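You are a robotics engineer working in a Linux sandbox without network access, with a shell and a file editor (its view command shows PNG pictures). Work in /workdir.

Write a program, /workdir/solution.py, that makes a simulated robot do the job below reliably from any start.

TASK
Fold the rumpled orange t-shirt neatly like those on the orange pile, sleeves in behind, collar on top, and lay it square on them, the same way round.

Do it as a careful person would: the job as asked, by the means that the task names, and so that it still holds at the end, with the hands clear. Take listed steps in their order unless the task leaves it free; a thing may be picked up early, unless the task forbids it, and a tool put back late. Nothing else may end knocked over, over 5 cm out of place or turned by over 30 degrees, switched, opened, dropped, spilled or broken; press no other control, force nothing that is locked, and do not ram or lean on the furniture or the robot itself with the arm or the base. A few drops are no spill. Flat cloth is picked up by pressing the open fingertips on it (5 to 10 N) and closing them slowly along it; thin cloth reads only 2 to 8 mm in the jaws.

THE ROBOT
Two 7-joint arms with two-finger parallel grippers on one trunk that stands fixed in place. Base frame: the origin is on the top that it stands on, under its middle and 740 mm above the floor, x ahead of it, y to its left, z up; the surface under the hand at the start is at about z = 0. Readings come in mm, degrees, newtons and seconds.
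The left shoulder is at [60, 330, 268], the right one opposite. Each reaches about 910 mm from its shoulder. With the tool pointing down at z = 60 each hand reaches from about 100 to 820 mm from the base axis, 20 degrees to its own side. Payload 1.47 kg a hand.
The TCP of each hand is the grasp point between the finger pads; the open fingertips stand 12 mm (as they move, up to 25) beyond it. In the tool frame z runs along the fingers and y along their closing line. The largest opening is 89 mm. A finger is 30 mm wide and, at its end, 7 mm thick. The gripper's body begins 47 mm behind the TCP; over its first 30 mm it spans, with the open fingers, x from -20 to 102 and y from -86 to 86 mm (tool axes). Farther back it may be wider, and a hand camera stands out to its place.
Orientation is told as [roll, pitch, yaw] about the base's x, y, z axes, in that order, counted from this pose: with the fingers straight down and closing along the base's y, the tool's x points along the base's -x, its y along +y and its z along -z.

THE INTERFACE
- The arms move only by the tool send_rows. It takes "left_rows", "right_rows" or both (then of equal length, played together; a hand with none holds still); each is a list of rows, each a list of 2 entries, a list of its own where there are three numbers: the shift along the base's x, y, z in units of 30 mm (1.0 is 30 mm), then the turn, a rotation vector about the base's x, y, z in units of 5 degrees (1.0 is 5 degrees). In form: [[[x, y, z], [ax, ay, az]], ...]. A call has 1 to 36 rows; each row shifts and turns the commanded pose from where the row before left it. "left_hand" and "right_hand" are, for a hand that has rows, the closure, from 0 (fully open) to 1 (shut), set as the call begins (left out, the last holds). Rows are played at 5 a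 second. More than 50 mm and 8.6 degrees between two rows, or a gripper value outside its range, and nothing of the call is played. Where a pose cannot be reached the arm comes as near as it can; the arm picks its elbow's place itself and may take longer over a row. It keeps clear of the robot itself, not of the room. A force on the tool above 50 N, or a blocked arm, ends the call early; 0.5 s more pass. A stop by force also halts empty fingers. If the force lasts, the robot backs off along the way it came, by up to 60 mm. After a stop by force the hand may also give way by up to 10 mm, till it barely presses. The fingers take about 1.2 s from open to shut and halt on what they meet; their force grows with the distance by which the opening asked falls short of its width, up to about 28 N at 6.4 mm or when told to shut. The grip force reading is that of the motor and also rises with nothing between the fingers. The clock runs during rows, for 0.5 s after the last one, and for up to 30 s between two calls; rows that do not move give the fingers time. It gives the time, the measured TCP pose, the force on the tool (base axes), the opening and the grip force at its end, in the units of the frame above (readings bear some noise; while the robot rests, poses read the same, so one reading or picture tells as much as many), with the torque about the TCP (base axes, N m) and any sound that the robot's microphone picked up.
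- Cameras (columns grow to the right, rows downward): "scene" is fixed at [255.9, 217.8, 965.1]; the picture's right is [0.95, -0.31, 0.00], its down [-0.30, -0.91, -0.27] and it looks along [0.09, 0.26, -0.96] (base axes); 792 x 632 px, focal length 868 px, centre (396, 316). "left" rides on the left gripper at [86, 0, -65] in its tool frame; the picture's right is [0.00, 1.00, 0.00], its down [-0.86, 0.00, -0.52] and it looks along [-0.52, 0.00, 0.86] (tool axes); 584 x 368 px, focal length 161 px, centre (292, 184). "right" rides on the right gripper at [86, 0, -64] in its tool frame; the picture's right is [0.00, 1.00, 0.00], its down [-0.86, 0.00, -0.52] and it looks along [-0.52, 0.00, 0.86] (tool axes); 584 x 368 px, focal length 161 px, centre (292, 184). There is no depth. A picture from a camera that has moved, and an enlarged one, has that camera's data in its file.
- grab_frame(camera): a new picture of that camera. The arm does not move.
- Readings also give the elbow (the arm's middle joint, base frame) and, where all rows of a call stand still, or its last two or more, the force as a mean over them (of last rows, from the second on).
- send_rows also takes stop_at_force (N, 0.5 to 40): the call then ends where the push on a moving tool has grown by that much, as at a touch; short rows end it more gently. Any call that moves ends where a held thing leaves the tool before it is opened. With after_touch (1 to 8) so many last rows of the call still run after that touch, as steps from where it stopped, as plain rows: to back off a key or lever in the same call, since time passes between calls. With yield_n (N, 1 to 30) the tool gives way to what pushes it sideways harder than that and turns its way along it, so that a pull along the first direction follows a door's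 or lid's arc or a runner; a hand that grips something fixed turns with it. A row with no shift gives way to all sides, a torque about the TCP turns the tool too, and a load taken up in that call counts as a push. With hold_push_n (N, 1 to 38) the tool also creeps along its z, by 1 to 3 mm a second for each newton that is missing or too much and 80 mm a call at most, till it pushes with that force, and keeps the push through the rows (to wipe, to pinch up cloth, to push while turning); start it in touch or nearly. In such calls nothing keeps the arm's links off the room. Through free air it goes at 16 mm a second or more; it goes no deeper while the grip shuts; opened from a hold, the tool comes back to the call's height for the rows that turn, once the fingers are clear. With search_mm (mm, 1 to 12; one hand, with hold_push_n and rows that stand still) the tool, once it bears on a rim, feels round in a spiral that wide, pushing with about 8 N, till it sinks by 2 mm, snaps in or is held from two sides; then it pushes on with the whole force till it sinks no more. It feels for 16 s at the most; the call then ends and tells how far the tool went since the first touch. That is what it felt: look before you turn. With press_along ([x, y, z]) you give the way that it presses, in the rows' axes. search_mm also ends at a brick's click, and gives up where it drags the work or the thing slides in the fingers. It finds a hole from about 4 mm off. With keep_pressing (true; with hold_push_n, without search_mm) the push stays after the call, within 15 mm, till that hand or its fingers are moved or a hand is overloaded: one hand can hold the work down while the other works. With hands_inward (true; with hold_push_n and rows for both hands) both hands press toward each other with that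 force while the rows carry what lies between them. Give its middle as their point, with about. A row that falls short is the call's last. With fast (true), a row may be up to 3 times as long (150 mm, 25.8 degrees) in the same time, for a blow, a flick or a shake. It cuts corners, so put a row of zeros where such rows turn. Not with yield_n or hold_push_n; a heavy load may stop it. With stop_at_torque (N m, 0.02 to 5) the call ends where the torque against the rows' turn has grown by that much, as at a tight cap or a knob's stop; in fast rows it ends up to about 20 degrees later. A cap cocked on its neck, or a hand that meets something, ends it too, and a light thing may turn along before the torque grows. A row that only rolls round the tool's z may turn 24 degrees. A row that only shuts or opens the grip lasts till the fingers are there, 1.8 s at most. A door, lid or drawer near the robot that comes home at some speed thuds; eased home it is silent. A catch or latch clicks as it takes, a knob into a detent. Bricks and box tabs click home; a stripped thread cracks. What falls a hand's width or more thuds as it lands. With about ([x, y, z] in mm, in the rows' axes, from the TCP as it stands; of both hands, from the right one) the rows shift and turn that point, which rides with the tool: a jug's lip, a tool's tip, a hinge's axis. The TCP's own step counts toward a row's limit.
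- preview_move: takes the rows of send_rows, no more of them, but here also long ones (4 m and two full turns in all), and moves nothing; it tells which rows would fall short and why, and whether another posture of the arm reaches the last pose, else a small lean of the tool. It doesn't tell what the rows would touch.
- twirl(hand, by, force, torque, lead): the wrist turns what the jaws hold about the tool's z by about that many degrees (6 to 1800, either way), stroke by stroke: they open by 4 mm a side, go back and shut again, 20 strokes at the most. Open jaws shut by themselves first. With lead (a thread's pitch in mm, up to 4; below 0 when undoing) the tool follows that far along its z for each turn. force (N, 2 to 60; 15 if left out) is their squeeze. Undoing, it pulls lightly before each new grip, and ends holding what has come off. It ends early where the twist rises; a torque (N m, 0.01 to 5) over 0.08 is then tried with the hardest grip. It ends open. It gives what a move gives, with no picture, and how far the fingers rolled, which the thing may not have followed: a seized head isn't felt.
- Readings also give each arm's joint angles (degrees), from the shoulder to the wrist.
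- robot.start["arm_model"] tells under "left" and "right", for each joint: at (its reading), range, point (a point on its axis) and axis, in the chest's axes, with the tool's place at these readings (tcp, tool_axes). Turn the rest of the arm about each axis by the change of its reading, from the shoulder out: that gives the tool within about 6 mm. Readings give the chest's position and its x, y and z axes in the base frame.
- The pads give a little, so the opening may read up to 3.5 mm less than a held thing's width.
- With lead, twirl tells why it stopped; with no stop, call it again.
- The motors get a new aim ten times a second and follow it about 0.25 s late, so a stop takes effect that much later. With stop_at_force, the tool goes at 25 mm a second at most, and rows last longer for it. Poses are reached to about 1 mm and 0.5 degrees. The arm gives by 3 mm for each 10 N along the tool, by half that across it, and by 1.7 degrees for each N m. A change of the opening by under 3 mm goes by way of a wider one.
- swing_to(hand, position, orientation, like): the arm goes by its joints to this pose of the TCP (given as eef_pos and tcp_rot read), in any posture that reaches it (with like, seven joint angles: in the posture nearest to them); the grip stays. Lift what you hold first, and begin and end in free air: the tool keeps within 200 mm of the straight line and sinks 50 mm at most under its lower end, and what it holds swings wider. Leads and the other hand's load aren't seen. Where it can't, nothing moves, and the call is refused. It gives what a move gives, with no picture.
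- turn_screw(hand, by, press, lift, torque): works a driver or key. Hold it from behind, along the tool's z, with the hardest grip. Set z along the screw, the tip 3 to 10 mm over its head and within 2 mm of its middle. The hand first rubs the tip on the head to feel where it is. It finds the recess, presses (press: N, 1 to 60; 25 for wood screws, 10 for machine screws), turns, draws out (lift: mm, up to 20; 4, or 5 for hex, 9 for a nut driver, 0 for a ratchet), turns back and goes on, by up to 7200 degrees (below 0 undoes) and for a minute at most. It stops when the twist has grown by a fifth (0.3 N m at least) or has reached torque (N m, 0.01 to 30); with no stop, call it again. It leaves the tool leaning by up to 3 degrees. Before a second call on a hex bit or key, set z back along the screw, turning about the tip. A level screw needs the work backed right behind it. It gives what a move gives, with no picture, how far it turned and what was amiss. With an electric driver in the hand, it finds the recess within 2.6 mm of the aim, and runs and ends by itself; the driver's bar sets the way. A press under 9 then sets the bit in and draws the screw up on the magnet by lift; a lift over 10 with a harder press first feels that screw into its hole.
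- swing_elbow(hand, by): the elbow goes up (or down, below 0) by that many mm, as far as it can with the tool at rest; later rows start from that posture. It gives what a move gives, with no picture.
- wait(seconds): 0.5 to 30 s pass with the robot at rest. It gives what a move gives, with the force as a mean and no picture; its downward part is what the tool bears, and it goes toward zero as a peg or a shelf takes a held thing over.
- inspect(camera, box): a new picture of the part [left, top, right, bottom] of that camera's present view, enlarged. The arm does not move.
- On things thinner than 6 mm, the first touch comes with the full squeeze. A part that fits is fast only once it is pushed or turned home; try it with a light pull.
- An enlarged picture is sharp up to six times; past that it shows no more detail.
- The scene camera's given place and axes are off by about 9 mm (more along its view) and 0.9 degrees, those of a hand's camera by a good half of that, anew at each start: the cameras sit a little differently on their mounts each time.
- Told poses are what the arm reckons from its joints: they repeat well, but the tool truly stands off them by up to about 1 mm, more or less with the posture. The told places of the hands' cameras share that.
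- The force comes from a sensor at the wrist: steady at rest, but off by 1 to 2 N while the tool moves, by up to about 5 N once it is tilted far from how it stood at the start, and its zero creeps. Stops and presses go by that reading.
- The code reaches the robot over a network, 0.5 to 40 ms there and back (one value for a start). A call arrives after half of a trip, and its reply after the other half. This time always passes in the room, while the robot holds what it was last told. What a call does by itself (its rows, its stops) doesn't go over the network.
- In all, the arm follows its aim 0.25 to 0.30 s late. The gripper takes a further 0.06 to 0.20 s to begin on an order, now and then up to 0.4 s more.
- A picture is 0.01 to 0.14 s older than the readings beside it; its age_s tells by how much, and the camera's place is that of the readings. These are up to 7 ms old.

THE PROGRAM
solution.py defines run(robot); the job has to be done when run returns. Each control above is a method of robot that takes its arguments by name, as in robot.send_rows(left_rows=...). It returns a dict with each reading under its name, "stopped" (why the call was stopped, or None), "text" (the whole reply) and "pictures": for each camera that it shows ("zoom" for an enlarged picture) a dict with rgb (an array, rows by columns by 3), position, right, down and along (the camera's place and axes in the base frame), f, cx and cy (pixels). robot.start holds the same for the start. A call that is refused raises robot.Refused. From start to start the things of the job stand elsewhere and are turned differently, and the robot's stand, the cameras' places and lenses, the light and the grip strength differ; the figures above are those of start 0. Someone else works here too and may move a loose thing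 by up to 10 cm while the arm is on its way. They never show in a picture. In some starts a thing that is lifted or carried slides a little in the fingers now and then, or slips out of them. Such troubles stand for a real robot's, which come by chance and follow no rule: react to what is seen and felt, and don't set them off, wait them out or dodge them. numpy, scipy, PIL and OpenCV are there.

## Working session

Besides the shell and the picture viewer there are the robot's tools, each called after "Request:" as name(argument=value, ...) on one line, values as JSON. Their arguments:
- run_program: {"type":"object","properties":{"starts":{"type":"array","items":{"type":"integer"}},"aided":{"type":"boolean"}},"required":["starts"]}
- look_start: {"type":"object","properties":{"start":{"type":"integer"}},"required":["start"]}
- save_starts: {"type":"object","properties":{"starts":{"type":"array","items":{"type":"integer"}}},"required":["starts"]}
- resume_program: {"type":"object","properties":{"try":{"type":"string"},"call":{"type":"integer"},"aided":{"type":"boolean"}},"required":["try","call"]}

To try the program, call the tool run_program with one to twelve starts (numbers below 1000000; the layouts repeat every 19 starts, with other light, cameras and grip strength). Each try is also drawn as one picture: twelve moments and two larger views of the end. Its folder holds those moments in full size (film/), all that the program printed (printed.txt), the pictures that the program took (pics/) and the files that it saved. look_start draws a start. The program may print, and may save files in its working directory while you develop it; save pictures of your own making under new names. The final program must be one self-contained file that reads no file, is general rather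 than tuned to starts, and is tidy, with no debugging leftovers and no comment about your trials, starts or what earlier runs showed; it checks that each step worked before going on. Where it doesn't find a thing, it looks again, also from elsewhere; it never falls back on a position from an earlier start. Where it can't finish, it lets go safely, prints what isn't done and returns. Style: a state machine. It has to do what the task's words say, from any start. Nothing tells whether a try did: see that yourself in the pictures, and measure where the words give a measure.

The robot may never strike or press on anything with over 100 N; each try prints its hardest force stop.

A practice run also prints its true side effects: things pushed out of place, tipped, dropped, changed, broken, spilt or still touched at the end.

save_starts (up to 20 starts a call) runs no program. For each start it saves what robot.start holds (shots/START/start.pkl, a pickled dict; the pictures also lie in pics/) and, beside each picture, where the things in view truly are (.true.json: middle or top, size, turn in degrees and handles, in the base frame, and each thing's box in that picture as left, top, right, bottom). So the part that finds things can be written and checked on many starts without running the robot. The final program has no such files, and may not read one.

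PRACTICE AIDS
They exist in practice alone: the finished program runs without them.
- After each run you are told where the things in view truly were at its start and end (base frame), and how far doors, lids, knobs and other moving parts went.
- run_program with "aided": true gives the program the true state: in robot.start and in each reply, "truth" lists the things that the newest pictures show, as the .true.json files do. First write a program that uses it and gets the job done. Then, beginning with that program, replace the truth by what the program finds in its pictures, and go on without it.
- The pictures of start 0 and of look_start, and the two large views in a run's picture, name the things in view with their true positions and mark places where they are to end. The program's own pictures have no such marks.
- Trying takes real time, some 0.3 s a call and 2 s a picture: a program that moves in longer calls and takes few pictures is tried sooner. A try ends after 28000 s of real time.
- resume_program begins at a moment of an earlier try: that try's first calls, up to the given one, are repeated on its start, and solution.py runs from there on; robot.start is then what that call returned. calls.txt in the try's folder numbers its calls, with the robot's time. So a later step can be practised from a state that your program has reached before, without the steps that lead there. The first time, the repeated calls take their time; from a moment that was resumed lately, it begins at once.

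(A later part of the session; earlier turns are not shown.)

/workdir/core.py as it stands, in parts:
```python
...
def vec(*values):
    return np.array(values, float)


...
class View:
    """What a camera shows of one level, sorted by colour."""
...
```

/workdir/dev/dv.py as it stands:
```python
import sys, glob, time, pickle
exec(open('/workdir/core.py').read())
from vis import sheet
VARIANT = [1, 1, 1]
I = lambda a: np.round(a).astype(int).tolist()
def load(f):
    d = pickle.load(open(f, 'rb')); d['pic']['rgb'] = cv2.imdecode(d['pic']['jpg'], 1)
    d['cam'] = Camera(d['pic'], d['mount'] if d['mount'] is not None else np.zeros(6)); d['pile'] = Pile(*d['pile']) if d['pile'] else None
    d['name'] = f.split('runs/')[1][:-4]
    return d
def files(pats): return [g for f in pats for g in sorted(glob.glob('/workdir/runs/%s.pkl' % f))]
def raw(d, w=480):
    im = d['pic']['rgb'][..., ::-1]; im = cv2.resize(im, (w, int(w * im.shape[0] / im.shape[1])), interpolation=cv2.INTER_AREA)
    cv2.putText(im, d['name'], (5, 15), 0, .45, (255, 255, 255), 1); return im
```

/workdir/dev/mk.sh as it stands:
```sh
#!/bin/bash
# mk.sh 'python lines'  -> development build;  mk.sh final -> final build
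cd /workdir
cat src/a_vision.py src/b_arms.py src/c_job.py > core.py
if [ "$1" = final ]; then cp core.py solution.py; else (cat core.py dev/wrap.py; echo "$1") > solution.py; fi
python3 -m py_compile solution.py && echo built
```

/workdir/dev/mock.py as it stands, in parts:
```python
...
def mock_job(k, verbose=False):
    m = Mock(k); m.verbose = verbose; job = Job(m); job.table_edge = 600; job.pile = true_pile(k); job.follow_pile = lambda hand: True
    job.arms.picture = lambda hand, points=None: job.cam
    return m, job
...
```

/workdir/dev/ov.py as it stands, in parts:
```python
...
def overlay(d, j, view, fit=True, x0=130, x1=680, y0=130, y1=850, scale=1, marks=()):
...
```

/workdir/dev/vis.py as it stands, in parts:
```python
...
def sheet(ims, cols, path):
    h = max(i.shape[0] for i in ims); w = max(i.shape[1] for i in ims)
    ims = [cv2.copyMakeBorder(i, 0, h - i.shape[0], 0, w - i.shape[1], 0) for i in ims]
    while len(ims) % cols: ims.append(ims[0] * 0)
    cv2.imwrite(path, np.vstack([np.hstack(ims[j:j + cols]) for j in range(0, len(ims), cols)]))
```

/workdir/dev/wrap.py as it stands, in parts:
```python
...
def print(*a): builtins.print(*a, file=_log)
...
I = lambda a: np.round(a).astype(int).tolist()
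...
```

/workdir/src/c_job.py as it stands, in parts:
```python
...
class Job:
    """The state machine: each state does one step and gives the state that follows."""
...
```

View /workdir/pics/b.jpg

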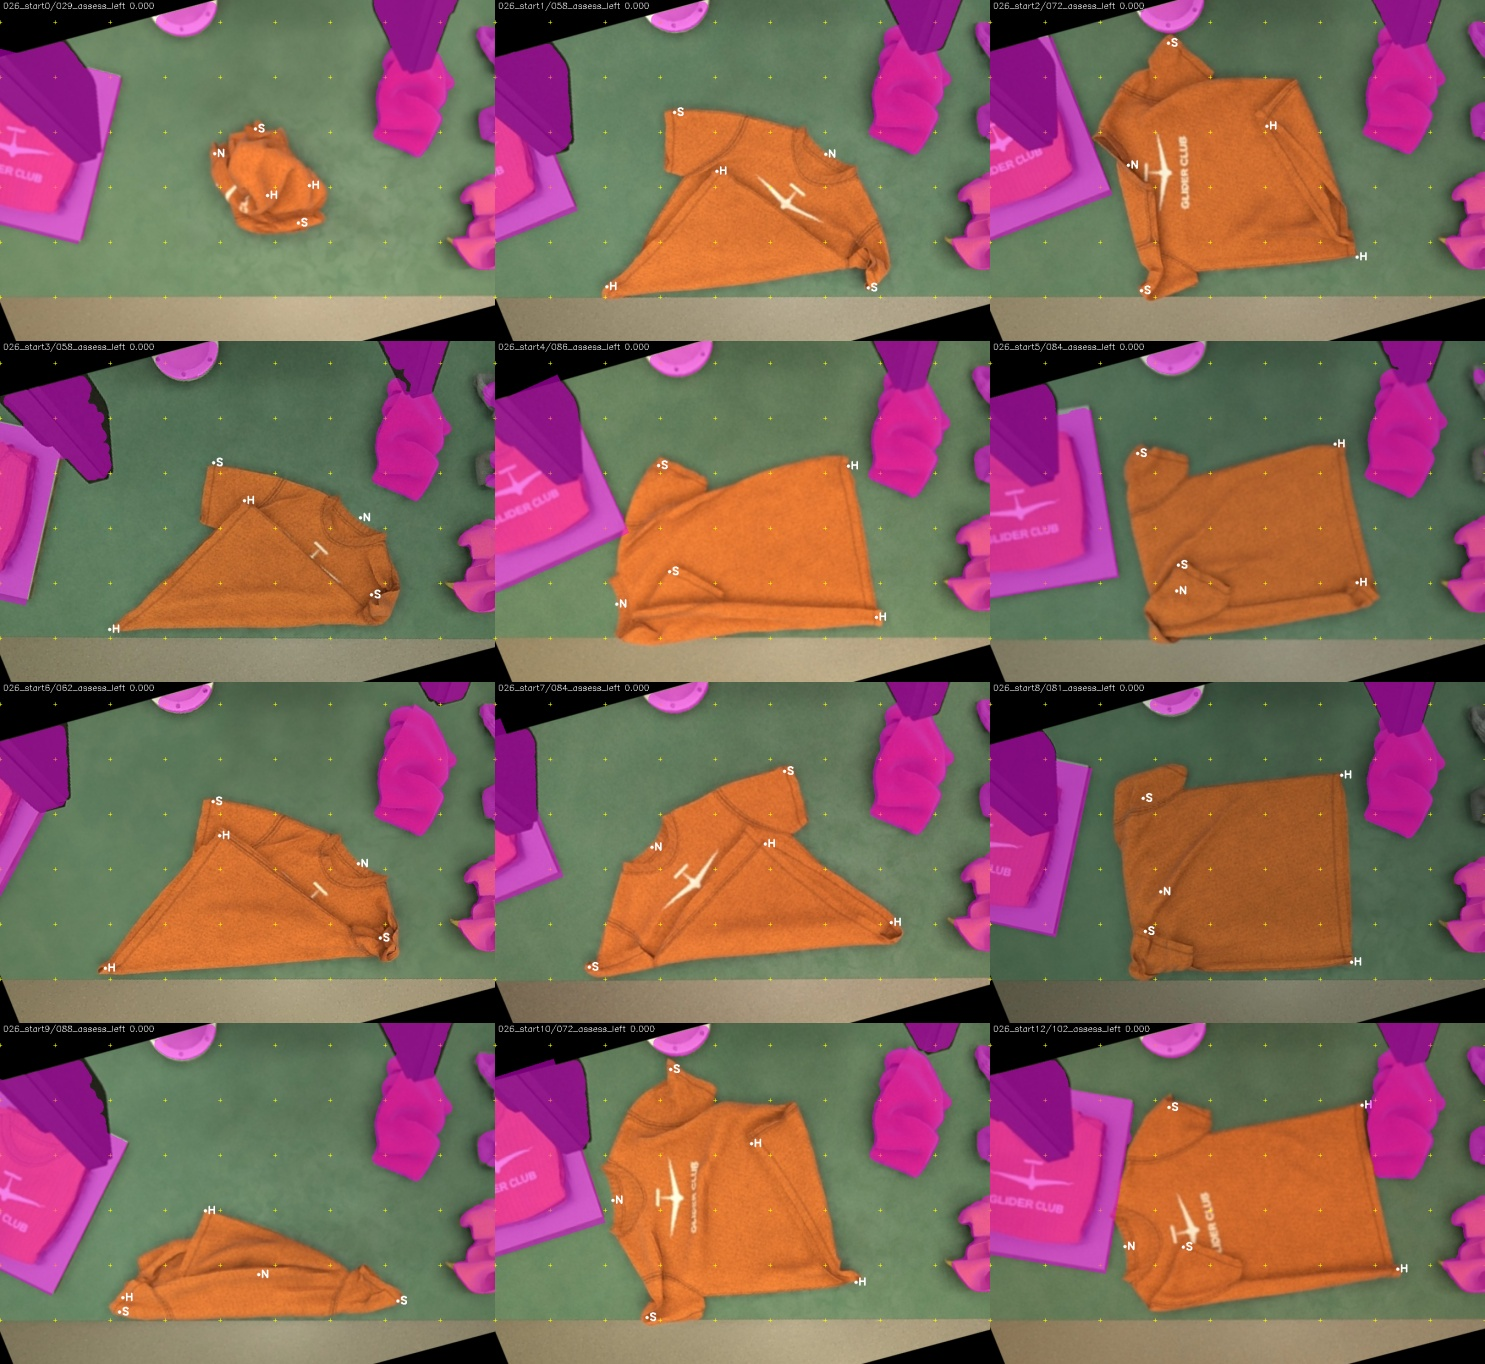

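```bash
cd /workdir/dev; cat > m4.py <<'E'
from mock import *
import mock, dv
from ov import *
ims = []
for f in files(sys.argv[1:]):
    d = load(f); k = int(d['name'].split('start')[1].split('/')[0]) % 19
    m, job = mock_job(k, False); job.cam = d['cam']; job.pile = d['pile']; job.table_edge = d['edge']; job.trailing = vec(-1, 0); job.axis = d['axis']
    name = d['name'].split('/')[1][4:-5]; marks = []; p0 = job.arms.pinch
    def pinch(*a, **kw): marks.extend(s.tip for s in kw.values()); return p0(*a, **kw)
    job.arms.pinch = pinch
    l0 = job.lay
    def lay(end, axis, *a): print('      lay', I(end), axis, I(a)); return l0(end, axis, *a)
    job.lay = lay
    try:
        st = getattr(job, name)
        if name == 'assess': st = st()
        m.worst = {}; nxt = st(); print(d['name'], st.__name__, '->', nxt.__name__, m.worst, [I(p[:2]) for p in marks], job.grip and len(job.grip) == 4 and type(job.grip) is Grip and I(job.grip.top_mark))
    except Setback as e: print(d['name'], 'SETBACK', e)
    ims.append(overlay(d, job, View(d['cam'], 3), scale=.55, marks=marks))
sheet(ims, 4, '/workdir/pics/b.jpg')
E
python3 m4.py '026_start*/*near_side_left' '026_start[1568]/[01][19][245]_lay_on_pile_left' '026_start12/*assess_left' '026_start[24]/0[5-9]*assess_left'
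```

```text
026_start0/104_fold_near_side_left fold_near_side -> lay_on_pile {'lex': -18, 'lreach': 61, 'lj7': 39, 'lj6': 76, 'rex': 62, 'rreach': 41, 'rj7': 39, 'rj6': 92, 'gap': 110, 'post': 92} [[258, 319], [267, 629]] None
026_start1/105_fold_near_side_left fold_near_side -> lay_on_pile {'lex': -24, 'lreach': 42, 'lj7': 22, 'lj6': 74, 'rex': 32, 'rreach': 40, 'rj7': 44, 'rj6': 98, 'gap': 117, 'post': 91} [[269, 330], [278, 639]] None
026_start10/094_fold_near_side_left SETBACK the near sleeve is not spread
026_start5/106_fold_near_side_left fold_near_side -> lay_on_pile {'lex': 16, 'lreach': 67, 'lj7': 40, 'lj6': 74, 'rex': 100, 'rreach': 39, 'rj7': 40, 'rj6': 89, 'gap': 108, 'post': 86} [[256, 320], [237, 646]] None
026_start6/085_fold_near_side_left fold_near_side -> lay_on_pile {'lex': -18, 'lreach': 43, 'lj7': 27, 'lj6': 74, 'rex': -15, 'rreach': 42, 'rj7': 45, 'rj6': 96, 'gap': 89, 'post': 82} [[239, 335], [272, 649]] None
026_start7/118_fold_near_side_left fold_near_side -> lay_on_pile {'lex': -7, 'lreach': 43, 'lj7': 38, 'lj6': 74, 'rex': -7, 'rreach': 42, 'rj7': 39, 'rj6': 90, 'gap': 107, 'post': 100} [[258, 329], [274, 649]] None
026_start8/103_fold_near_side_left fold_near_side -> lay_on_pile {'lex': -27, 'lreach': 42, 'lj7': 29, 'lj6': 73, 'rex': 60, 'rreach': 40, 'rj7': 45, 'rj6': 98, 'gap': 124, 'post': 89} [[274, 320], [286, 631]] None
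026_start1/114_lay_on_pile_left lay_on_pile -> check {'lex': -13, 'lreach': 42, 'lj7': 16, 'lj6': 57, 'rex': -48, 'rreach': 42, 'rj7': 44, 'rj6': 63, 'gap': -2, 'post': 84} [[582, 244], [424, 226]] None
026_start5/115_lay_on_pile_left lay_on_pile -> check {'lex': -52, 'lreach': 43, 'lj7': 23, 'lj6': 52, 'rex': 10, 'rreach': 41, 'rj7': 40, 'rj6': 74, 'gap': 16, 'post': 122, 'swings': -1} [[588, 291], [418, 248]] None
026_start6/094_lay_on_pile_left lay_on_pile -> check {'lex': -50, 'lreach': 41, 'lj7': 27, 'lj6': 60, 'rex': -57, 'rreach': 41, 'rj7': 45, 'rj6': 66, 'gap': 6, 'post': 90, 'swings': -1} [[565, 238], [384, 225]] None
lay_on_pile: the strip is 178 to 204 mm wide, or lopsided
026_start8/112_lay_on_pile_left lay_on_pile -> fold_far_side {'lex': -27, 'lreach': 66, 'lj7': 29, 'lj6': 76, 'rex': 60, 'rreach': 143, 'rj7': 45, 'rj6': 98, 'gap': 263, 'post': 122} [] [100, 38]
026_start12/031_assess_left shake_out -> spread {'lex': -32, 'lreach': 42, 'lj7': 142, 'lj6': 57, 'gap': 185, 'post': 156, 'rex': 86, 'rreach': 132, 'rj7': 98, 'rj6': 101} [[295, 465]] False
      lay [572, 286] 90 [351, 360, 404]
026_start12/064_assess_left turn_over -> assess {'lex': 11, 'lreach': 90, 'lj7': 121, 'lj6': 80, 'rex': 87, 'rreach': 39, 'rj7': 94, 'rj6': 102, 'gap': 21, 'post': 45} [[294, 439], [556, 217]] [210, 94]
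      lay [572, 326] 102 [362, 365, 404]
026_start12/080_assess_left turn_over -> assess {'lex': -9, 'lreach': 88, 'lj7': 118, 'lj6': 76, 'rex': 90, 'rreach': 39, 'rj7': 95, 'rj6': 97, 'gap': 102, 'post': 49} [[523, 281], [560, 634]] [142, 53]
      lay [572, 326] 96 [401, 362, 404]
026_start12/091_assess_left turn_over -> assess {'lex': -3, 'lreach': 84, 'lj7': 129, 'lj6': 81, 'rex': 91, 'rreach': 39, 'rj7': 95, 'rj6': 102, 'gap': 73, 'post': 48} [[346, 269], [222, 642]] [142, 73]
      lay [572, 326] 102 [389, 365, 380]
026_start12/102_assess_left fold_far_side -> fold_near_side {'lex': 4, 'lreach': 95, 'lj7': 130, 'lj6': 78, 'rex': 90, 'rreach': 39, 'rj7': 94, 'rj6': 96, 'gap': 99, 'post': 53} [[337, 271], [270, 657]] [100, 74]
      lay [572, 326] 102 [389, 365, 380]
026_start12/110_assess_left fold_far_side -> fold_near_side {'lex': 4, 'lreach': 95, 'lj7': 130, 'lj6': 78, 'rex': 90, 'rreach': 39, 'rj7': 94, 'rj6': 96, 'gap': 99, 'post': 53} [[335, 272], [271, 659]] [100, 74]
      lay [573, 314] 104 [364, 365, 404]
026_start2/058_assess_left turn_over -> assess {'lex': -62, 'lreach': 90, 'lj7': 135, 'lj6': 67, 'rex': 70, 'rreach': 39, 'rj7': 92, 'rj6': 92, 'gap': 25, 'post': 60} [[295, 448], [566, 214]] [210, 94]
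      lay [573, 314] 102 [375, 365, 404]
026_start2/072_assess_left turn_over -> assess {'lex': -47, 'lreach': 89, 'lj7': 123, 'lj6': 75, 'rex': 76, 'rreach': 40, 'rj7': 93, 'rj6': 95, 'gap': 132, 'post': 56} [[505, 279], [510, 647]] [142, 53]
026_start2/083_assess_left shake_out -> shake_out {'lex': -63, 'lreach': 43, 'lj7': 135, 'lj6': 59, 'gap': 218, 'post': 160, 'rex': -45, 'rreach': 177, 'rj7': 96, 'rj6': 97} [[170, 619]] False
      lay [573, 322] 102 [407, 365, 404]
026_start4/075_assess_left turn_over -> assess {'lex': -19, 'lreach': 94, 'lj7': 89, 'lj6': 79, 'rex': 81, 'rreach': 40, 'rj7': 92, 'rj6': 95, 'gap': 115, 'post': 56} [[571, 227], [291, 513]] [142, 53]
      lay [573, 326] 96 [375, 363, 404]
026_start4/086_assess_left turn_over -> assess {'lex': -3, 'lreach': 97, 'lj7': 119, 'lj6': 81, 'rex': 80, 'rreach': 40, 'rj7': 93, 'rj6': 102, 'gap': 90, 'post': 50} [[399, 273], [287, 624]] [142, 81]
026_start4/097_assess_left shake_out -> shake_out {'lex': -50, 'lreach': 42, 'lj7': 117, 'lj6': 59, 'gap': 208, 'post': 160, 'rex': -45, 'rreach': 165, 'rj7': 97, 'rj6': 96} [[171, 616]] False
```

View /workdir/pics/b.jpg

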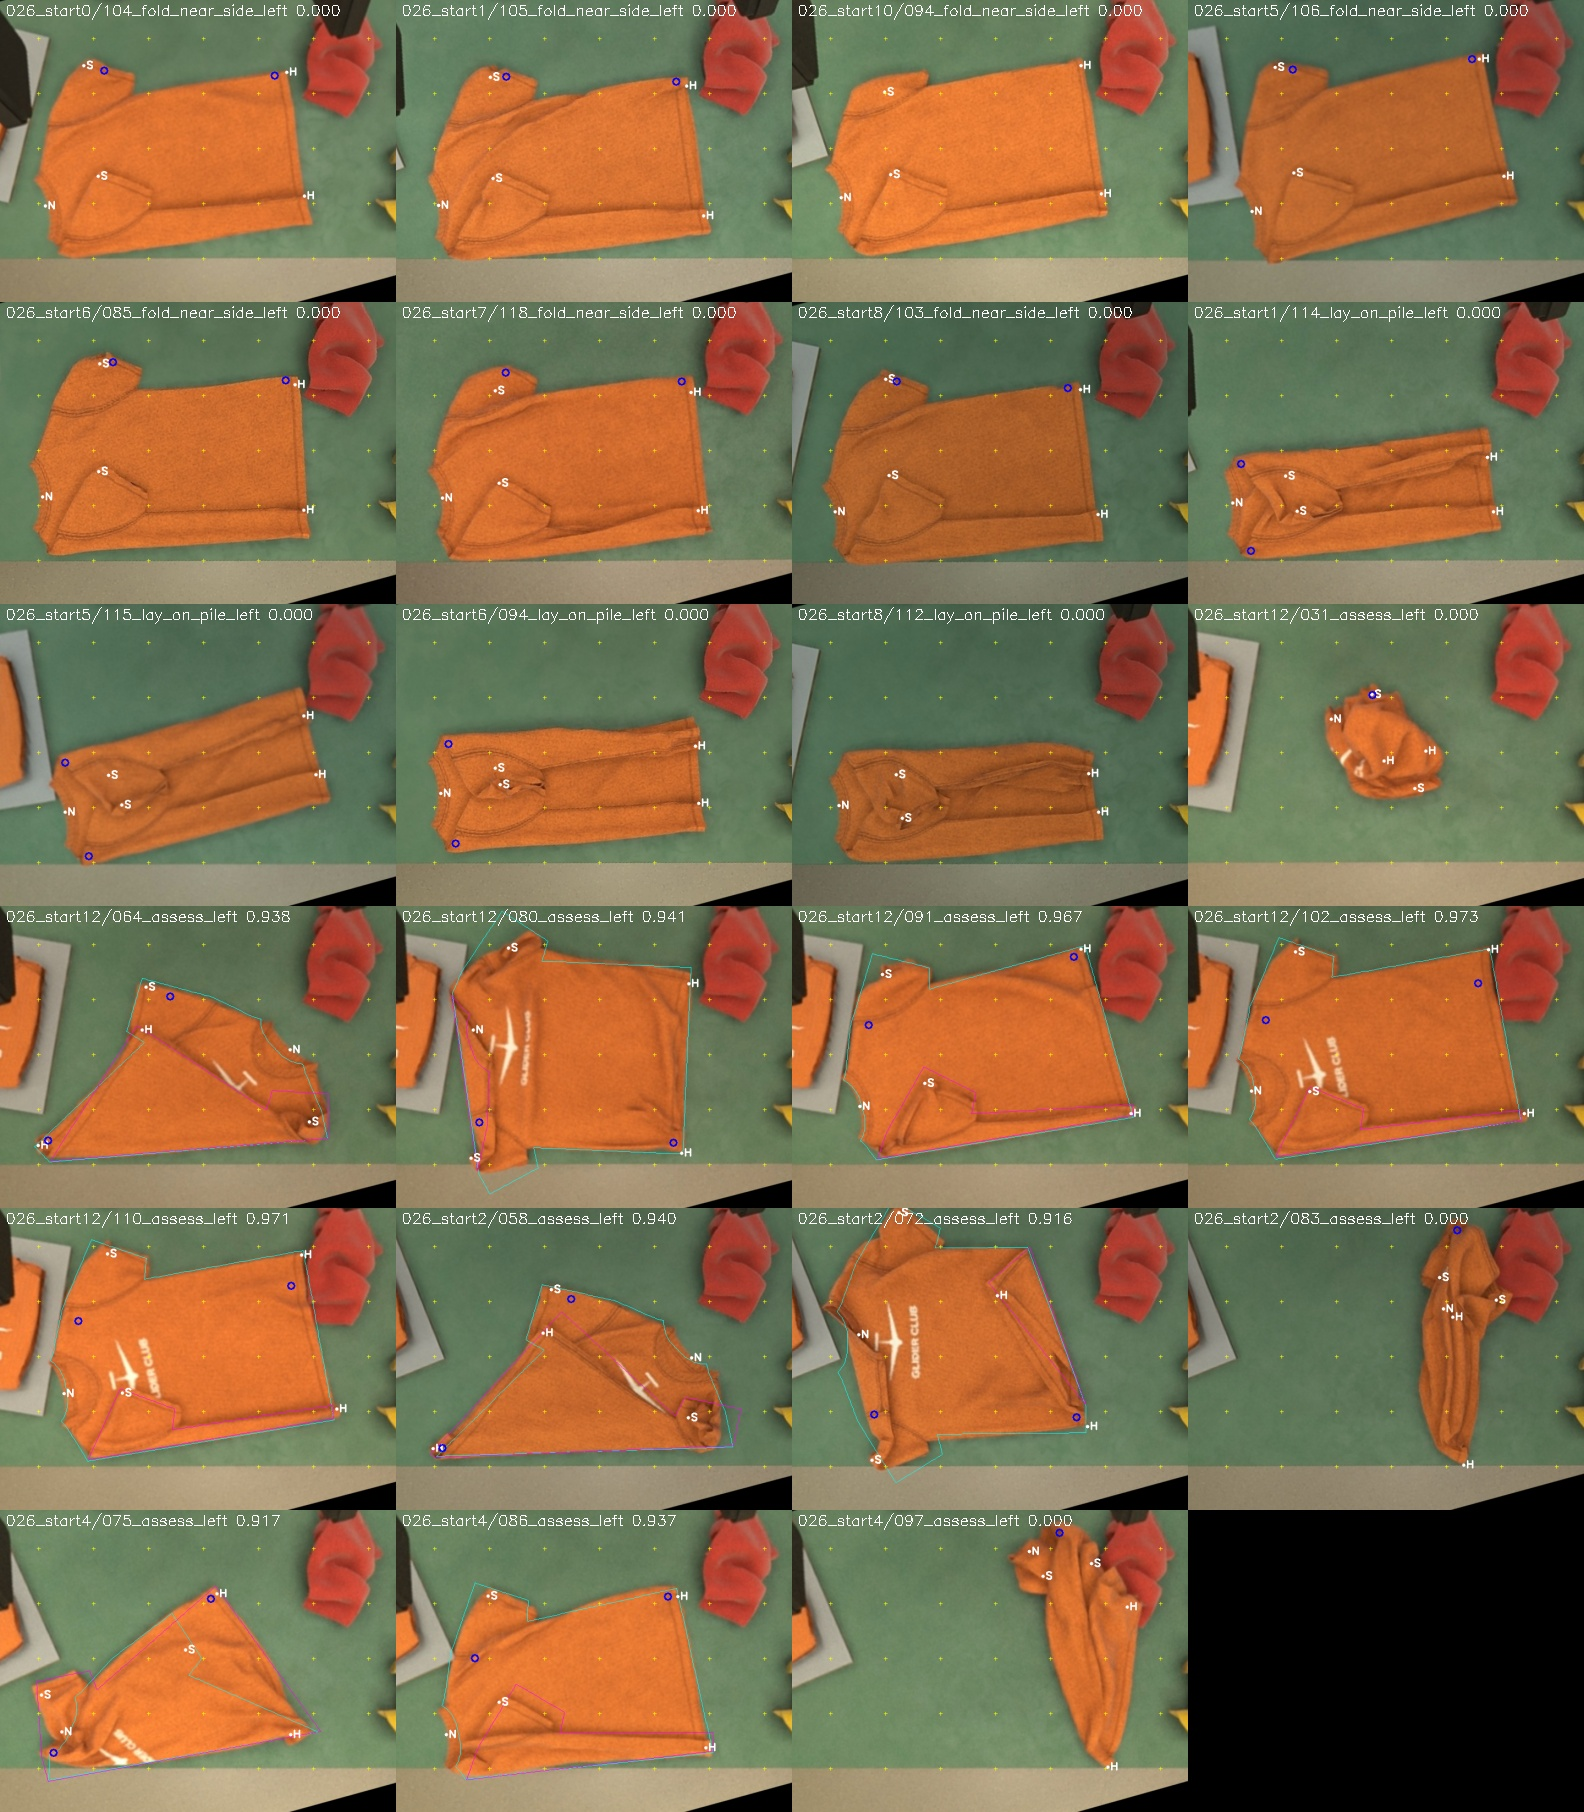

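```bash
cd /workdir/dev; python3 mock.py 12 6 3 2>&1 | cut -c1-220; cat >> wrap.py <<'E'
AGAIN = 0
_check = Job.check
def check(self):
    nxt = _check(self)
    if nxt is None:
        print('   PASSED')
        if self.arms.readings['clock'] < AGAIN: return self.take_from_pile
    return nxt
Job.check = check
E
./mk.sh "AGAIN = 330
STOP_AT = lambda name, job: job.arms.readings['clock'] > 500 and name in ('turn_over', 'shake_out', 'take_from_pile')"
```

```text
layout 12 [341, 105] -9.0
   assess -> shake_out {'lex': 41, 'lreach': 67, 'lj7': 33, 'lj6': 82, 'rex': 106, 'rreach': 111, 'rj7': 49, 'rj6': 95, 'gap': 248, 'post': 169} 5s None
   shake_out -> shake_out {'rex': -47, 'rreach': 146, 'rj7': 98, 'rj6': 97, 'gap': 285, 'post': 159, 'lex': 17, 'lreach': 42, 'lj7': 137, 'lj6': 57} 34s None
   assess -> shake_out {'lex': 26, 'lreach': 67, 'lj7': 165, 'lj6': 83, 'rex': -47, 'rreach': 126, 'rj7': 91, 'rj6': 97, 'gap': 274, 'post': 186} 38s None
   shake_out {'rex': -47, 'rreach': 146, 'rj7': 98, 'rj6': 97, 'gap': 291, 'post': 159, 'lex': -33, 'lreach': 42, 'lj7': 87, 'lj6': 57}
   spread -> assess {'rex': 87, 'rreach': 41, 'rj7': 143, 'rj6': 85, 'gap': 181, 'post': 89, 'lex': -33, 'lreach': 139, 'lj7': 128, 'lj6': 77} 77s None
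   SETBACK the collar would not be in the middle
   fold_near_side -> assess {'lex': 41, 'lreach': 67, 'lj7': 131, 'lj6': 82, 'rex': 112, 'rreach': 58, 'rj7': 93, 'rj6': 99, 'gap': 273, 'post': 193} 81s None
lay_on_pile: the strip is 208 to 216 mm wide, or lopsided
   lay_on_pile -> fold_far_side {'lex': 46, 'lreach': 67, 'lj7': 165, 'lj6': 82, 'rex': 112, 'rreach': 127, 'rj7': 93, 'rj6': 99, 'gap': 273, 'post': 193} 82s None
layout 6 [310, -71] -28.0
   assess -> shake_out {'lex': 3, 'lreach': 67, 'lj7': 27, 'lj6': 80, 'rex': -12, 'rreach': 151, 'rj7': 45, 'rj6': 96, 'gap': 298, 'post': 181} 5s None
   shake_out -> shake_out {'lex': 15, 'lreach': 43, 'lj7': 134, 'lj6': 59, 'gap': 263, 'post': 159, 'rex': -48, 'rreach': 183, 'rj7': 96, 'rj6': 97} 30s None
   assess -> shake_out {'lex': 19, 'lreach': 67, 'lj7': 169, 'lj6': 83, 'rex': -51, 'rreach': 238, 'rj7': 92, 'rj6': 95, 'gap': 394, 'post': 239} 34s None
   shake_out {'lex': -36, 'lreach': 43, 'lj7': 86, 'lj6': 59, 'gap': 279, 'post': 160, 'rex': 11, 'rreach': 184, 'rj7': 100, 'rj6': 102}
   spread -> assess {'rex': 57, 'rreach': 42, 'rj7': 138, 'rj6': 87, 'gap': 182, 'post': 91, 'lex': -57, 'lreach': 178, 'lj7': 112, 'lj6': 63, 'swings': -1} 70s None
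   SETBACK the collar would not be in the middle
   fold_near_side -> assess {'lex': 46, 'lreach': 67, 'lj7': 119, 'lj6': 82, 'rex': -21, 'rreach': 73, 'rj7': 84, 'rj6': 95, 'gap': 324, 'post': 209} 74s None
lay_on_pile: the strip is 208 to 216 mm wide, or lopsided
   lay_on_pile -> fold_far_side {'lex': 53, 'lreach': 67, 'lj7': 162, 'lj6': 82, 'rex': -21, 'rreach': 236, 'rj7': 84, 'rj6': 95, 'gap': 374, 'post': 221} 75s None
layout 3 [358, -52] -12.0
   assess -> shake_out {'lex': 42, 'lreach': 67, 'lj7': 40, 'lj6': 82, 'rex': 28, 'rreach': 100, 'rj7': 48, 'rj6': 92, 'gap': 255, 'post': 167} 5s None
   shake_out -> shake_out {'lex': 20, 'lreach': 43, 'lj7': 137, 'lj6': 59, 'gap': 228, 'post': 159, 'rex': -46, 'rreach': 184, 'rj7': 98, 'rj6': 97} 30s None
   assess -> shake_out {'lex': 29, 'lreach': 67, 'lj7': 164, 'lj6': 82, 'rex': -47, 'rreach': 208, 'rj7': 94, 'rj6': 97, 'gap': 395, 'post': 218} 34s None
   shake_out {'lex': -32, 'lreach': 42, 'lj7': 88, 'lj6': 59, 'gap': 249, 'post': 161, 'rex': 45, 'rreach': 184, 'rj7': 102, 'rj6': 104}
   spread -> assess {'rex': 62, 'rreach': 43, 'rj7': 135, 'rj6': 87, 'gap': 192, 'post': 92, 'lex': -29, 'lreach': 178, 'lj7': 115, 'lj6': 63} 68s None
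   SETBACK the collar would not be in the middle
   fold_near_side -> assess {'lex': 42, 'lreach': 66, 'lj7': 121, 'lj6': 82, 'rex': 24, 'rreach': 69, 'rj7': 88, 'rj6': 98, 'gap': 323, 'post': 201} 72s None
lay_on_pile: the strip is 208 to 216 mm wide, or lopsided
   lay_on_pile -> fold_far_side {'lex': 50, 'lreach': 66, 'lj7': 163, 'lj6': 82, 'rex': 24, 'rreach': 207, 'rj7': 88, 'rj6': 98, 'gap': 392, 'post': 227} 73s None
built
```

Request:
run_program(starts=[3,4,5,6,9,10,11,12,14,15,16,17], aided=true)

```text
start 3: the program ran to its end; ended at 524 s after 219 calls; force stops 0; side effects: none; picture: runs/027_start3/film.png
truly, at the start (base frame, mm): orange t-shirt middle [392.0, 481.0, 35.0], its own corners (two of the hem, then the upper outer ends) [[397.0, 562.0, 2.0], [415.0, 486.0, 1.0], [294.0, 464.0, 1.0], [465.0, 542.0, 3.0]], the middle of its top edge [339.0, 390.0, 2.0], 17% lying open; folded orange t-shirt middle [358.0, -48.0, 40.0], turned 79.0 degrees; folded orange t-shirt middle [349.0, -44.0, 19.0], turned 76.0 degrees; shirt board middle [352.0, -49.0, 5.0], turned 78.0 degrees; red terry cloth middle [223.0, 747.0, 20.0], its own corners [[233.0, 721.0, 3.0], [119.0, 722.0, 3.0], [110.0, 750.0, 3.0], [306.0, 680.0, 3.0]], 26% lying open
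truly, at the end (base frame, mm): orange t-shirt middle [468.0, 378.0, 8.0], its own corners (two of the hem, then the upper outer ends) [[566.0, 102.0, 6.0], [589.0, 296.0, 12.0], [568.0, 593.0, 11.0], [265.0, 226.0, 8.0]], the middle of its top edge [334.0, 496.0, 2.0], 61% lying open; folded orange t-shirt middle [358.0, -48.0, 40.0], turned 79.0 degrees; folded orange t-shirt middle [349.0, -44.0, 19.0], turned 76.0 degrees; shirt board middle [352.0, -49.0, 5.0], turned 78.0 degrees

start 4: the program ran to its end; ended at 504 s after 213 calls; force stops 0; side effects: none; picture: runs/027_start4/film.png
truly, at the start (base frame, mm): orange t-shirt middle [392.0, 481.0, 35.0], its own corners (two of the hem, then the upper outer ends) [[397.0, 562.0, 2.0], [415.0, 486.0, 1.0], [294.0, 464.0, 1.0], [465.0, 542.0, 3.0]], the middle of its top edge [339.0, 390.0, 2.0], 17% lying open; folded orange t-shirt middle [317.0, 61.0, 40.0], turned 115.0 degrees; folded orange t-shirt middle [310.0, 52.0, 19.0], turned 113.0 degrees; shirt board middle [314.0, 56.0, 5.0], turned 114.0 degrees; red terry cloth middle [223.0, 747.0, 20.0], its own corners [[233.0, 721.0, 3.0], [119.0, 722.0, 3.0], [110.0, 750.0, 3.0], [306.0, 680.0, 3.0]], 26% lying open
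truly, at the end (base frame, mm): orange t-shirt middle [334.0, 53.0, 59.0], its own corners (two of the hem, then the upper outer ends) [[277.0, -79.0, 29.0], [221.0, 74.0, 61.0], [294.0, 79.0, 56.0], [400.0, -16.0, 59.0]], the middle of its top edge [212.0, 8.0, 52.0], 33% lying open; shirt board middle [314.0, 56.0, 5.0], turned 114.0 degrees

start 5: the program ran to its end; ended at 520 s after 221 calls; force stops 0; side effects: none; picture: runs/027_start5/film.png
truly, at the start (base frame, mm): orange t-shirt middle [392.0, 481.0, 35.0], its own corners (two of the hem, then the upper outer ends) [[397.0, 562.0, 2.0], [415.0, 486.0, 1.0], [294.0, 464.0, 1.0], [465.0, 542.0, 3.0]], the middle of its top edge [339.0, 390.0, 2.0], 17% lying open; folded orange t-shirt middle [358.0, 83.0, 40.0], turned 101.0 degrees; folded orange t-shirt middle [347.0, 71.0, 19.0], turned 98.0 degrees; shirt board middle [353.0, 80.0, 5.0], turned 99.0 degrees
truly, at the end (base frame, mm): orange t-shirt middle [464.0, 629.0, 19.0], its own corners (two of the hem, then the upper outer ends) [[458.0, 412.0, 2.0], [419.0, 493.0, 2.0], [425.0, 723.0, 12.0], [464.0, 494.0, 35.0]], the middle of its top edge [418.0, 755.0, 15.0], 31% lying open; folded orange t-shirt middle [358.0, 83.0, 40.0], turned 101.0 degrees; folded orange t-shirt middle [347.0, 71.0, 19.0], turned 98.0 degrees; shirt board middle [353.0, 80.0, 5.0], turned 99.0 degrees

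start 6: the program ran to its end; ended at 588 s after 263 calls; force stops 0; side effects: none; picture: runs/027_start6/film.png
truly, at the start (base frame, mm): orange t-shirt middle [392.0, 481.0, 35.0], its own corners (two of the hem, then the upper outer ends) [[397.0, 562.0, 2.0], [415.0, 486.0, 1.0], [294.0, 464.0, 1.0], [465.0, 542.0, 3.0]], the middle of its top edge [339.0, 390.0, 2.0], 17% lying open; folded orange t-shirt middle [310.0, -67.0, 40.0], turned 63.0 degrees; folded orange t-shirt middle [300.0, -72.0, 19.0], turned 60.0 degrees; shirt board middle [304.0, -67.0, 5.0], turned 62.0 degrees
truly, at the end (base frame, mm): orange t-shirt middle [396.0, 555.0, 16.0], its own corners (two of the hem, then the upper outer ends) [[369.0, 390.0, 3.0], [409.0, 432.0, 2.0], [331.0, 721.0, 15.0], [456.0, 432.0, 30.0]], the middle of its top edge [401.0, 692.0, 32.0], 36% lying open; folded orange t-shirt middle [310.0, -67.0, 40.0], turned 63.0 degrees; folded orange t-shirt middle [300.0, -72.0, 19.0], turned 60.0 degrees; shirt board middle [304.0, -67.0, 5.0], turned 62.0 degrees

start 9: the program ran to its end; ended at 527 s after 229 calls; force stops 0; side effects: none; picture: runs/027_start9/film.png
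truly, at the start (base frame, mm): orange t-shirt middle [392.0, 481.0, 35.0], its own corners (two of the hem, then the upper outer ends) [[397.0, 562.0, 2.0], [415.0, 486.0, 1.0], [294.0, 464.0, 1.0], [465.0, 542.0, 3.0]], the middle of its top edge [339.0, 390.0, 2.0], 17% lying open; folded orange t-shirt middle [360.0, 47.0, 40.0], turned 65.0 degrees; folded orange t-shirt middle [350.0, 42.0, 19.0], turned 62.0 degrees; shirt board middle [354.0, 47.0, 5.0], turned 64.0 degrees; red terry cloth middle [223.0, 747.0, 20.0], its own corners [[233.0, 721.0, 3.0], [119.0, 722.0, 3.0], [110.0, 750.0, 3.0], [305.0, 680.0, 3.0]], 26% lying open
truly, at the end (base frame, mm): orange t-shirt middle [494.0, 408.0, 9.0], its own corners (two of the hem, then the upper outer ends) [[579.0, 136.0, 17.0], [307.0, 266.0, 11.0], [370.0, 616.0, 16.0], [590.0, 300.0, 1.0]], the middle of its top edge [548.0, 555.0, 2.0], 56% lying open; folded orange t-shirt middle [360.0, 47.0, 40.0], turned 64.0 degrees; folded orange t-shirt middle [350.0, 42.0, 19.0], turned 62.0 degrees; shirt board middle [354.0, 47.0, 5.0], turned 64.0 degrees

start 10: the program ran to its end; ended at 590 s after 262 calls; force stops 0; side effects: none; picture: runs/027_start10/film.png
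truly, at the start (base frame, mm): orange t-shirt middle [392.0, 481.0, 35.0], its own corners (two of the hem, then the upper outer ends) [[397.0, 562.0, 2.0], [415.0, 486.0, 1.0], [294.0, 464.0, 1.0], [465.0, 542.0, 3.0]], the middle of its top edge [339.0, 390.0, 2.0], 17% lying open; folded orange t-shirt middle [313.0, 30.0, 40.0], turned 110.0 degrees; folded orange t-shirt middle [304.0, 18.0, 19.0], turned 107.0 degrees; shirt board middle [308.0, 26.0, 5.0], turned 108.0 degrees
truly, at the end (base frame, mm): orange t-shirt middle [327.0, 35.0, 58.0], its own corners (two of the hem, then the upper outer ends) [[261.0, -111.0, 48.0], [200.0, 138.0, 15.0], [309.0, 38.0, 55.0], [354.0, -32.0, 68.0]], the middle of its top edge [220.0, -10.0, 52.0], 35% lying open; folded orange t-shirt middle [313.0, 30.0, 40.0], turned 110.0 degrees; shirt board middle [308.0, 26.0, 5.0], turned 108.0 degrees

start 11: the program ran to its end; ended at 519 s after 209 calls; force stops 0; side effects: none; picture: runs/027_start11/film.png
truly, at the start (base frame, mm): orange t-shirt middle [392.0, 481.0, 35.0], its own corners (two of the hem, then the upper outer ends) [[397.0, 562.0, 2.0], [415.0, 486.0, 1.0], [294.0, 464.0, 1.0], [465.0, 542.0, 3.0]], the middle of its top edge [339.0, 390.0, 2.0], 17% lying open; folded orange t-shirt middle [356.0, 28.0, 40.0], turned 74.0 degrees; folded orange t-shirt middle [346.0, 29.0, 19.0], turned 72.0 degrees; shirt board middle [350.0, 27.0, 5.0], turned 73.0 degrees
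truly, at the end (base frame, mm): orange t-shirt middle [439.0, 351.0, 9.0], its own corners (two of the hem, then the upper outer ends) [[423.0, 435.0, 6.0], [484.0, 606.0, 2.0], [205.0, 432.0, 10.0], [590.0, 115.0, 9.0]], the middle of its top edge [338.0, 184.0, 4.0], 65% lying open; folded orange t-shirt middle [356.0, 28.0, 40.0], turned 74.0 degrees; folded orange t-shirt middle [346.0, 29.0, 19.0], turned 72.0 degrees; shirt board middle [350.0, 27.0, 5.0], turned 73.0 degrees

start 12: the program ran to its end; ended at 521 s after 210 calls; force stops 0; side effects: none; picture: runs/027_start12/film.png
truly, at the start (base frame, mm): orange t-shirt middle [392.0, 481.0, 35.0], its own corners (two of the hem, then the upper outer ends) [[397.0, 562.0, 2.0], [415.0, 486.0, 1.0], [294.0, 464.0, 1.0], [465.0, 542.0, 3.0]], the middle of its top edge [339.0, 390.0, 2.0], 17% lying open; folded orange t-shirt middle [341.0, 109.0, 40.0], turned 82.0 degrees; folded orange t-shirt middle [331.0, 114.0, 19.0], turned 79.0 degrees; shirt board middle [335.0, 108.0, 5.0], turned 80.0 degrees; red terry cloth middle [223.0, 747.0, 20.0], its own corners [[233.0, 721.0, 3.0], [119.0, 722.0, 3.0], [110.0, 750.0, 3.0], [305.0, 680.0, 3.0]], 26% lying open
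truly, at the end (base frame, mm): orange t-shirt middle [458.0, 436.0, 12.0], its own corners (two of the hem, then the upper outer ends) [[316.0, 651.0, 3.0], [455.0, 666.0, 4.0], [567.0, 361.0, 18.0], [419.0, 351.0, 6.0]], the middle of its top edge [495.0, 255.0, 2.0], 60% lying open; folded orange t-shirt middle [341.0, 109.0, 40.0], turned 82.0 degrees; folded orange t-shirt middle [331.0, 114.0, 19.0], turned 79.0 degrees; shirt board middle [335.0, 108.0, 5.0], turned 80.0 degrees

start 14: the program ran to its end; ended at 509 s after 214 calls; force stops 0; side effects: none; picture: runs/027_start14/film.png
truly, at the start (base frame, mm): orange t-shirt middle [392.0, 481.0, 35.0], its own corners (two of the hem, then the upper outer ends) [[397.0, 562.0, 2.0], [415.0, 486.0, 1.0], [294.0, 464.0, 1.0], [465.0, 542.0, 3.0]], the middle of its top edge [339.0, 390.0, 2.0], 17% lying open; folded orange t-shirt middle [354.0, 48.0, 40.0], turned 107.0 degrees; folded orange t-shirt middle [345.0, 35.0, 19.0], turned 105.0 degrees; shirt board middle [350.0, 44.0, 5.0], turned 106.0 degrees; red terry cloth middle [223.0, 747.0, 20.0], its own corners [[233.0, 721.0, 3.0], [119.0, 722.0, 3.0], [110.0, 750.0, 3.0], [306.0, 680.0, 3.0]], 26% lying open
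truly, at the end (base frame, mm): orange t-shirt middle [441.0, 491.0, 14.0], its own corners (two of the hem, then the upper outer ends) [[501.0, 488.0, 33.0], [417.0, 785.0, 14.0], [404.0, 506.0, 1.0], [513.0, 273.0, 1.0]], the middle of its top edge [337.0, 363.0, 4.0], 38% lying open; folded orange t-shirt middle [354.0, 48.0, 40.0], turned 107.0 degrees; folded orange t-shirt middle [345.0, 35.0, 19.0], turned 105.0 degrees; shirt board middle [350.0, 44.0, 5.0], turned 106.0 degrees

start 15: the program ran to its end; ended at 599 s after 260 calls; force stops 0; side effects: none; picture: runs/027_start15/film.png
truly, at the start (base frame, mm): orange t-shirt middle [392.0, 481.0, 35.0], its own corners (two of the hem, then the upper outer ends) [[397.0, 562.0, 2.0], [415.0, 486.0, 1.0], [294.0, 464.0, 1.0], [465.0, 542.0, 3.0]], the middle of its top edge [339.0, 390.0, 2.0], 17% lying open; folded orange t-shirt middle [349.0, 22.0, 40.0], turned 69.0 degrees; folded orange t-shirt middle [339.0, 19.0, 19.0], turned 66.0 degrees; shirt board middle [343.0, 21.0, 5.0], turned 67.0 degrees
truly, at the end (base frame, mm): orange t-shirt middle [363.0, 7.0, 58.0], its own corners (two of the hem, then the upper outer ends) [[220.0, -69.0, 11.0], [279.0, 67.0, 57.0], [337.0, 7.0, 55.0], [340.0, -73.0, 57.0]], the middle of its top edge [297.0, 48.0, 86.0], 32% lying open; folded orange t-shirt middle [349.0, 22.0, 40.0], turned 69.0 degrees; folded orange t-shirt middle [339.0, 19.0, 19.0], turned 66.0 degrees; shirt board middle [343.0, 21.0, 5.0], turned 67.0 degrees

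start 16: the program ran to its end; ended at 540 s after 241 calls; force stops 0; side effects: none; picture: runs/027_start16/film.png
truly, at the start (base frame, mm): orange t-shirt middle [392.0, 481.0, 35.0], its own corners (two of the hem, then the upper outer ends) [[397.0, 562.0, 2.0], [415.0, 486.0, 1.0], [294.0, 464.0, 1.0], [465.0, 542.0, 3.0]], the middle of its top edge [339.0, 390.0, 2.0], 17% lying open; folded orange t-shirt middle [314.0, 72.0, 40.0], turned 115.0 degrees; folded orange t-shirt middle [306.0, 63.0, 19.0], turned 112.0 degrees; shirt board middle [310.0, 67.0, 5.0], turned 114.0 degrees
truly, at the end (base frame, mm): orange t-shirt middle [457.0, 359.0, 11.0], its own corners (two of the hem, then the upper outer ends) [[592.0, 96.0, 7.0], [423.0, 276.0, 8.0], [521.0, 630.0, 12.0], [243.0, 236.0, 4.0]], the middle of its top edge [374.0, 488.0, 2.0], 52% lying open; folded orange t-shirt middle [314.0, 72.0, 40.0], turned 115.0 degrees; folded orange t-shirt middle [306.0, 63.0, 19.0], turned 112.0 degrees; shirt board middle [310.0, 67.0, 5.0], turned 114.0 degrees

start 17: the program ran to its end; ended at 506 s after 203 calls; force stops 0; side effects: none; picture: runs/027_start17/film.png
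truly, at the start (base frame, mm): orange t-shirt middle [392.0, 481.0, 35.0], its own corners (two of the hem, then the upper outer ends) [[397.0, 562.0, 2.0], [415.0, 486.0, 1.0], [294.0, 464.0, 1.0], [465.0, 542.0, 3.0]], the middle of its top edge [339.0, 390.0, 2.0], 17% lying open; folded orange t-shirt middle [356.0, 93.0, 40.0], turned 93.0 degrees; folded orange t-shirt middle [347.0, 87.0, 19.0], turned 90.0 degrees; shirt board middle [351.0, 90.0, 5.0], turned 91.0 degrees; red terry cloth middle [223.0, 747.0, 20.0], its own corners [[233.0, 721.0, 3.0], [119.0, 722.0, 3.0], [110.0, 750.0, 3.0], [306.0, 680.0, 3.0]], 26% lying open
truly, at the end (base frame, mm): orange t-shirt middle [419.0, 469.0, 8.0], its own corners (two of the hem, then the upper outer ends) [[438.0, 732.0, 12.0], [241.0, 644.0, 2.0], [257.0, 352.0, 1.0], [457.0, 363.0, 11.0]], the middle of its top edge [499.0, 290.0, 5.0], 71% lying open; folded orange t-shirt middle [356.0, 93.0, 40.0], turned 93.0 degrees; folded orange t-shirt middle [347.0, 87.0, 19.0], turned 90.0 degrees; shirt board middle [351.0, 90.0, 5.0], turned 91.0 degrees
```

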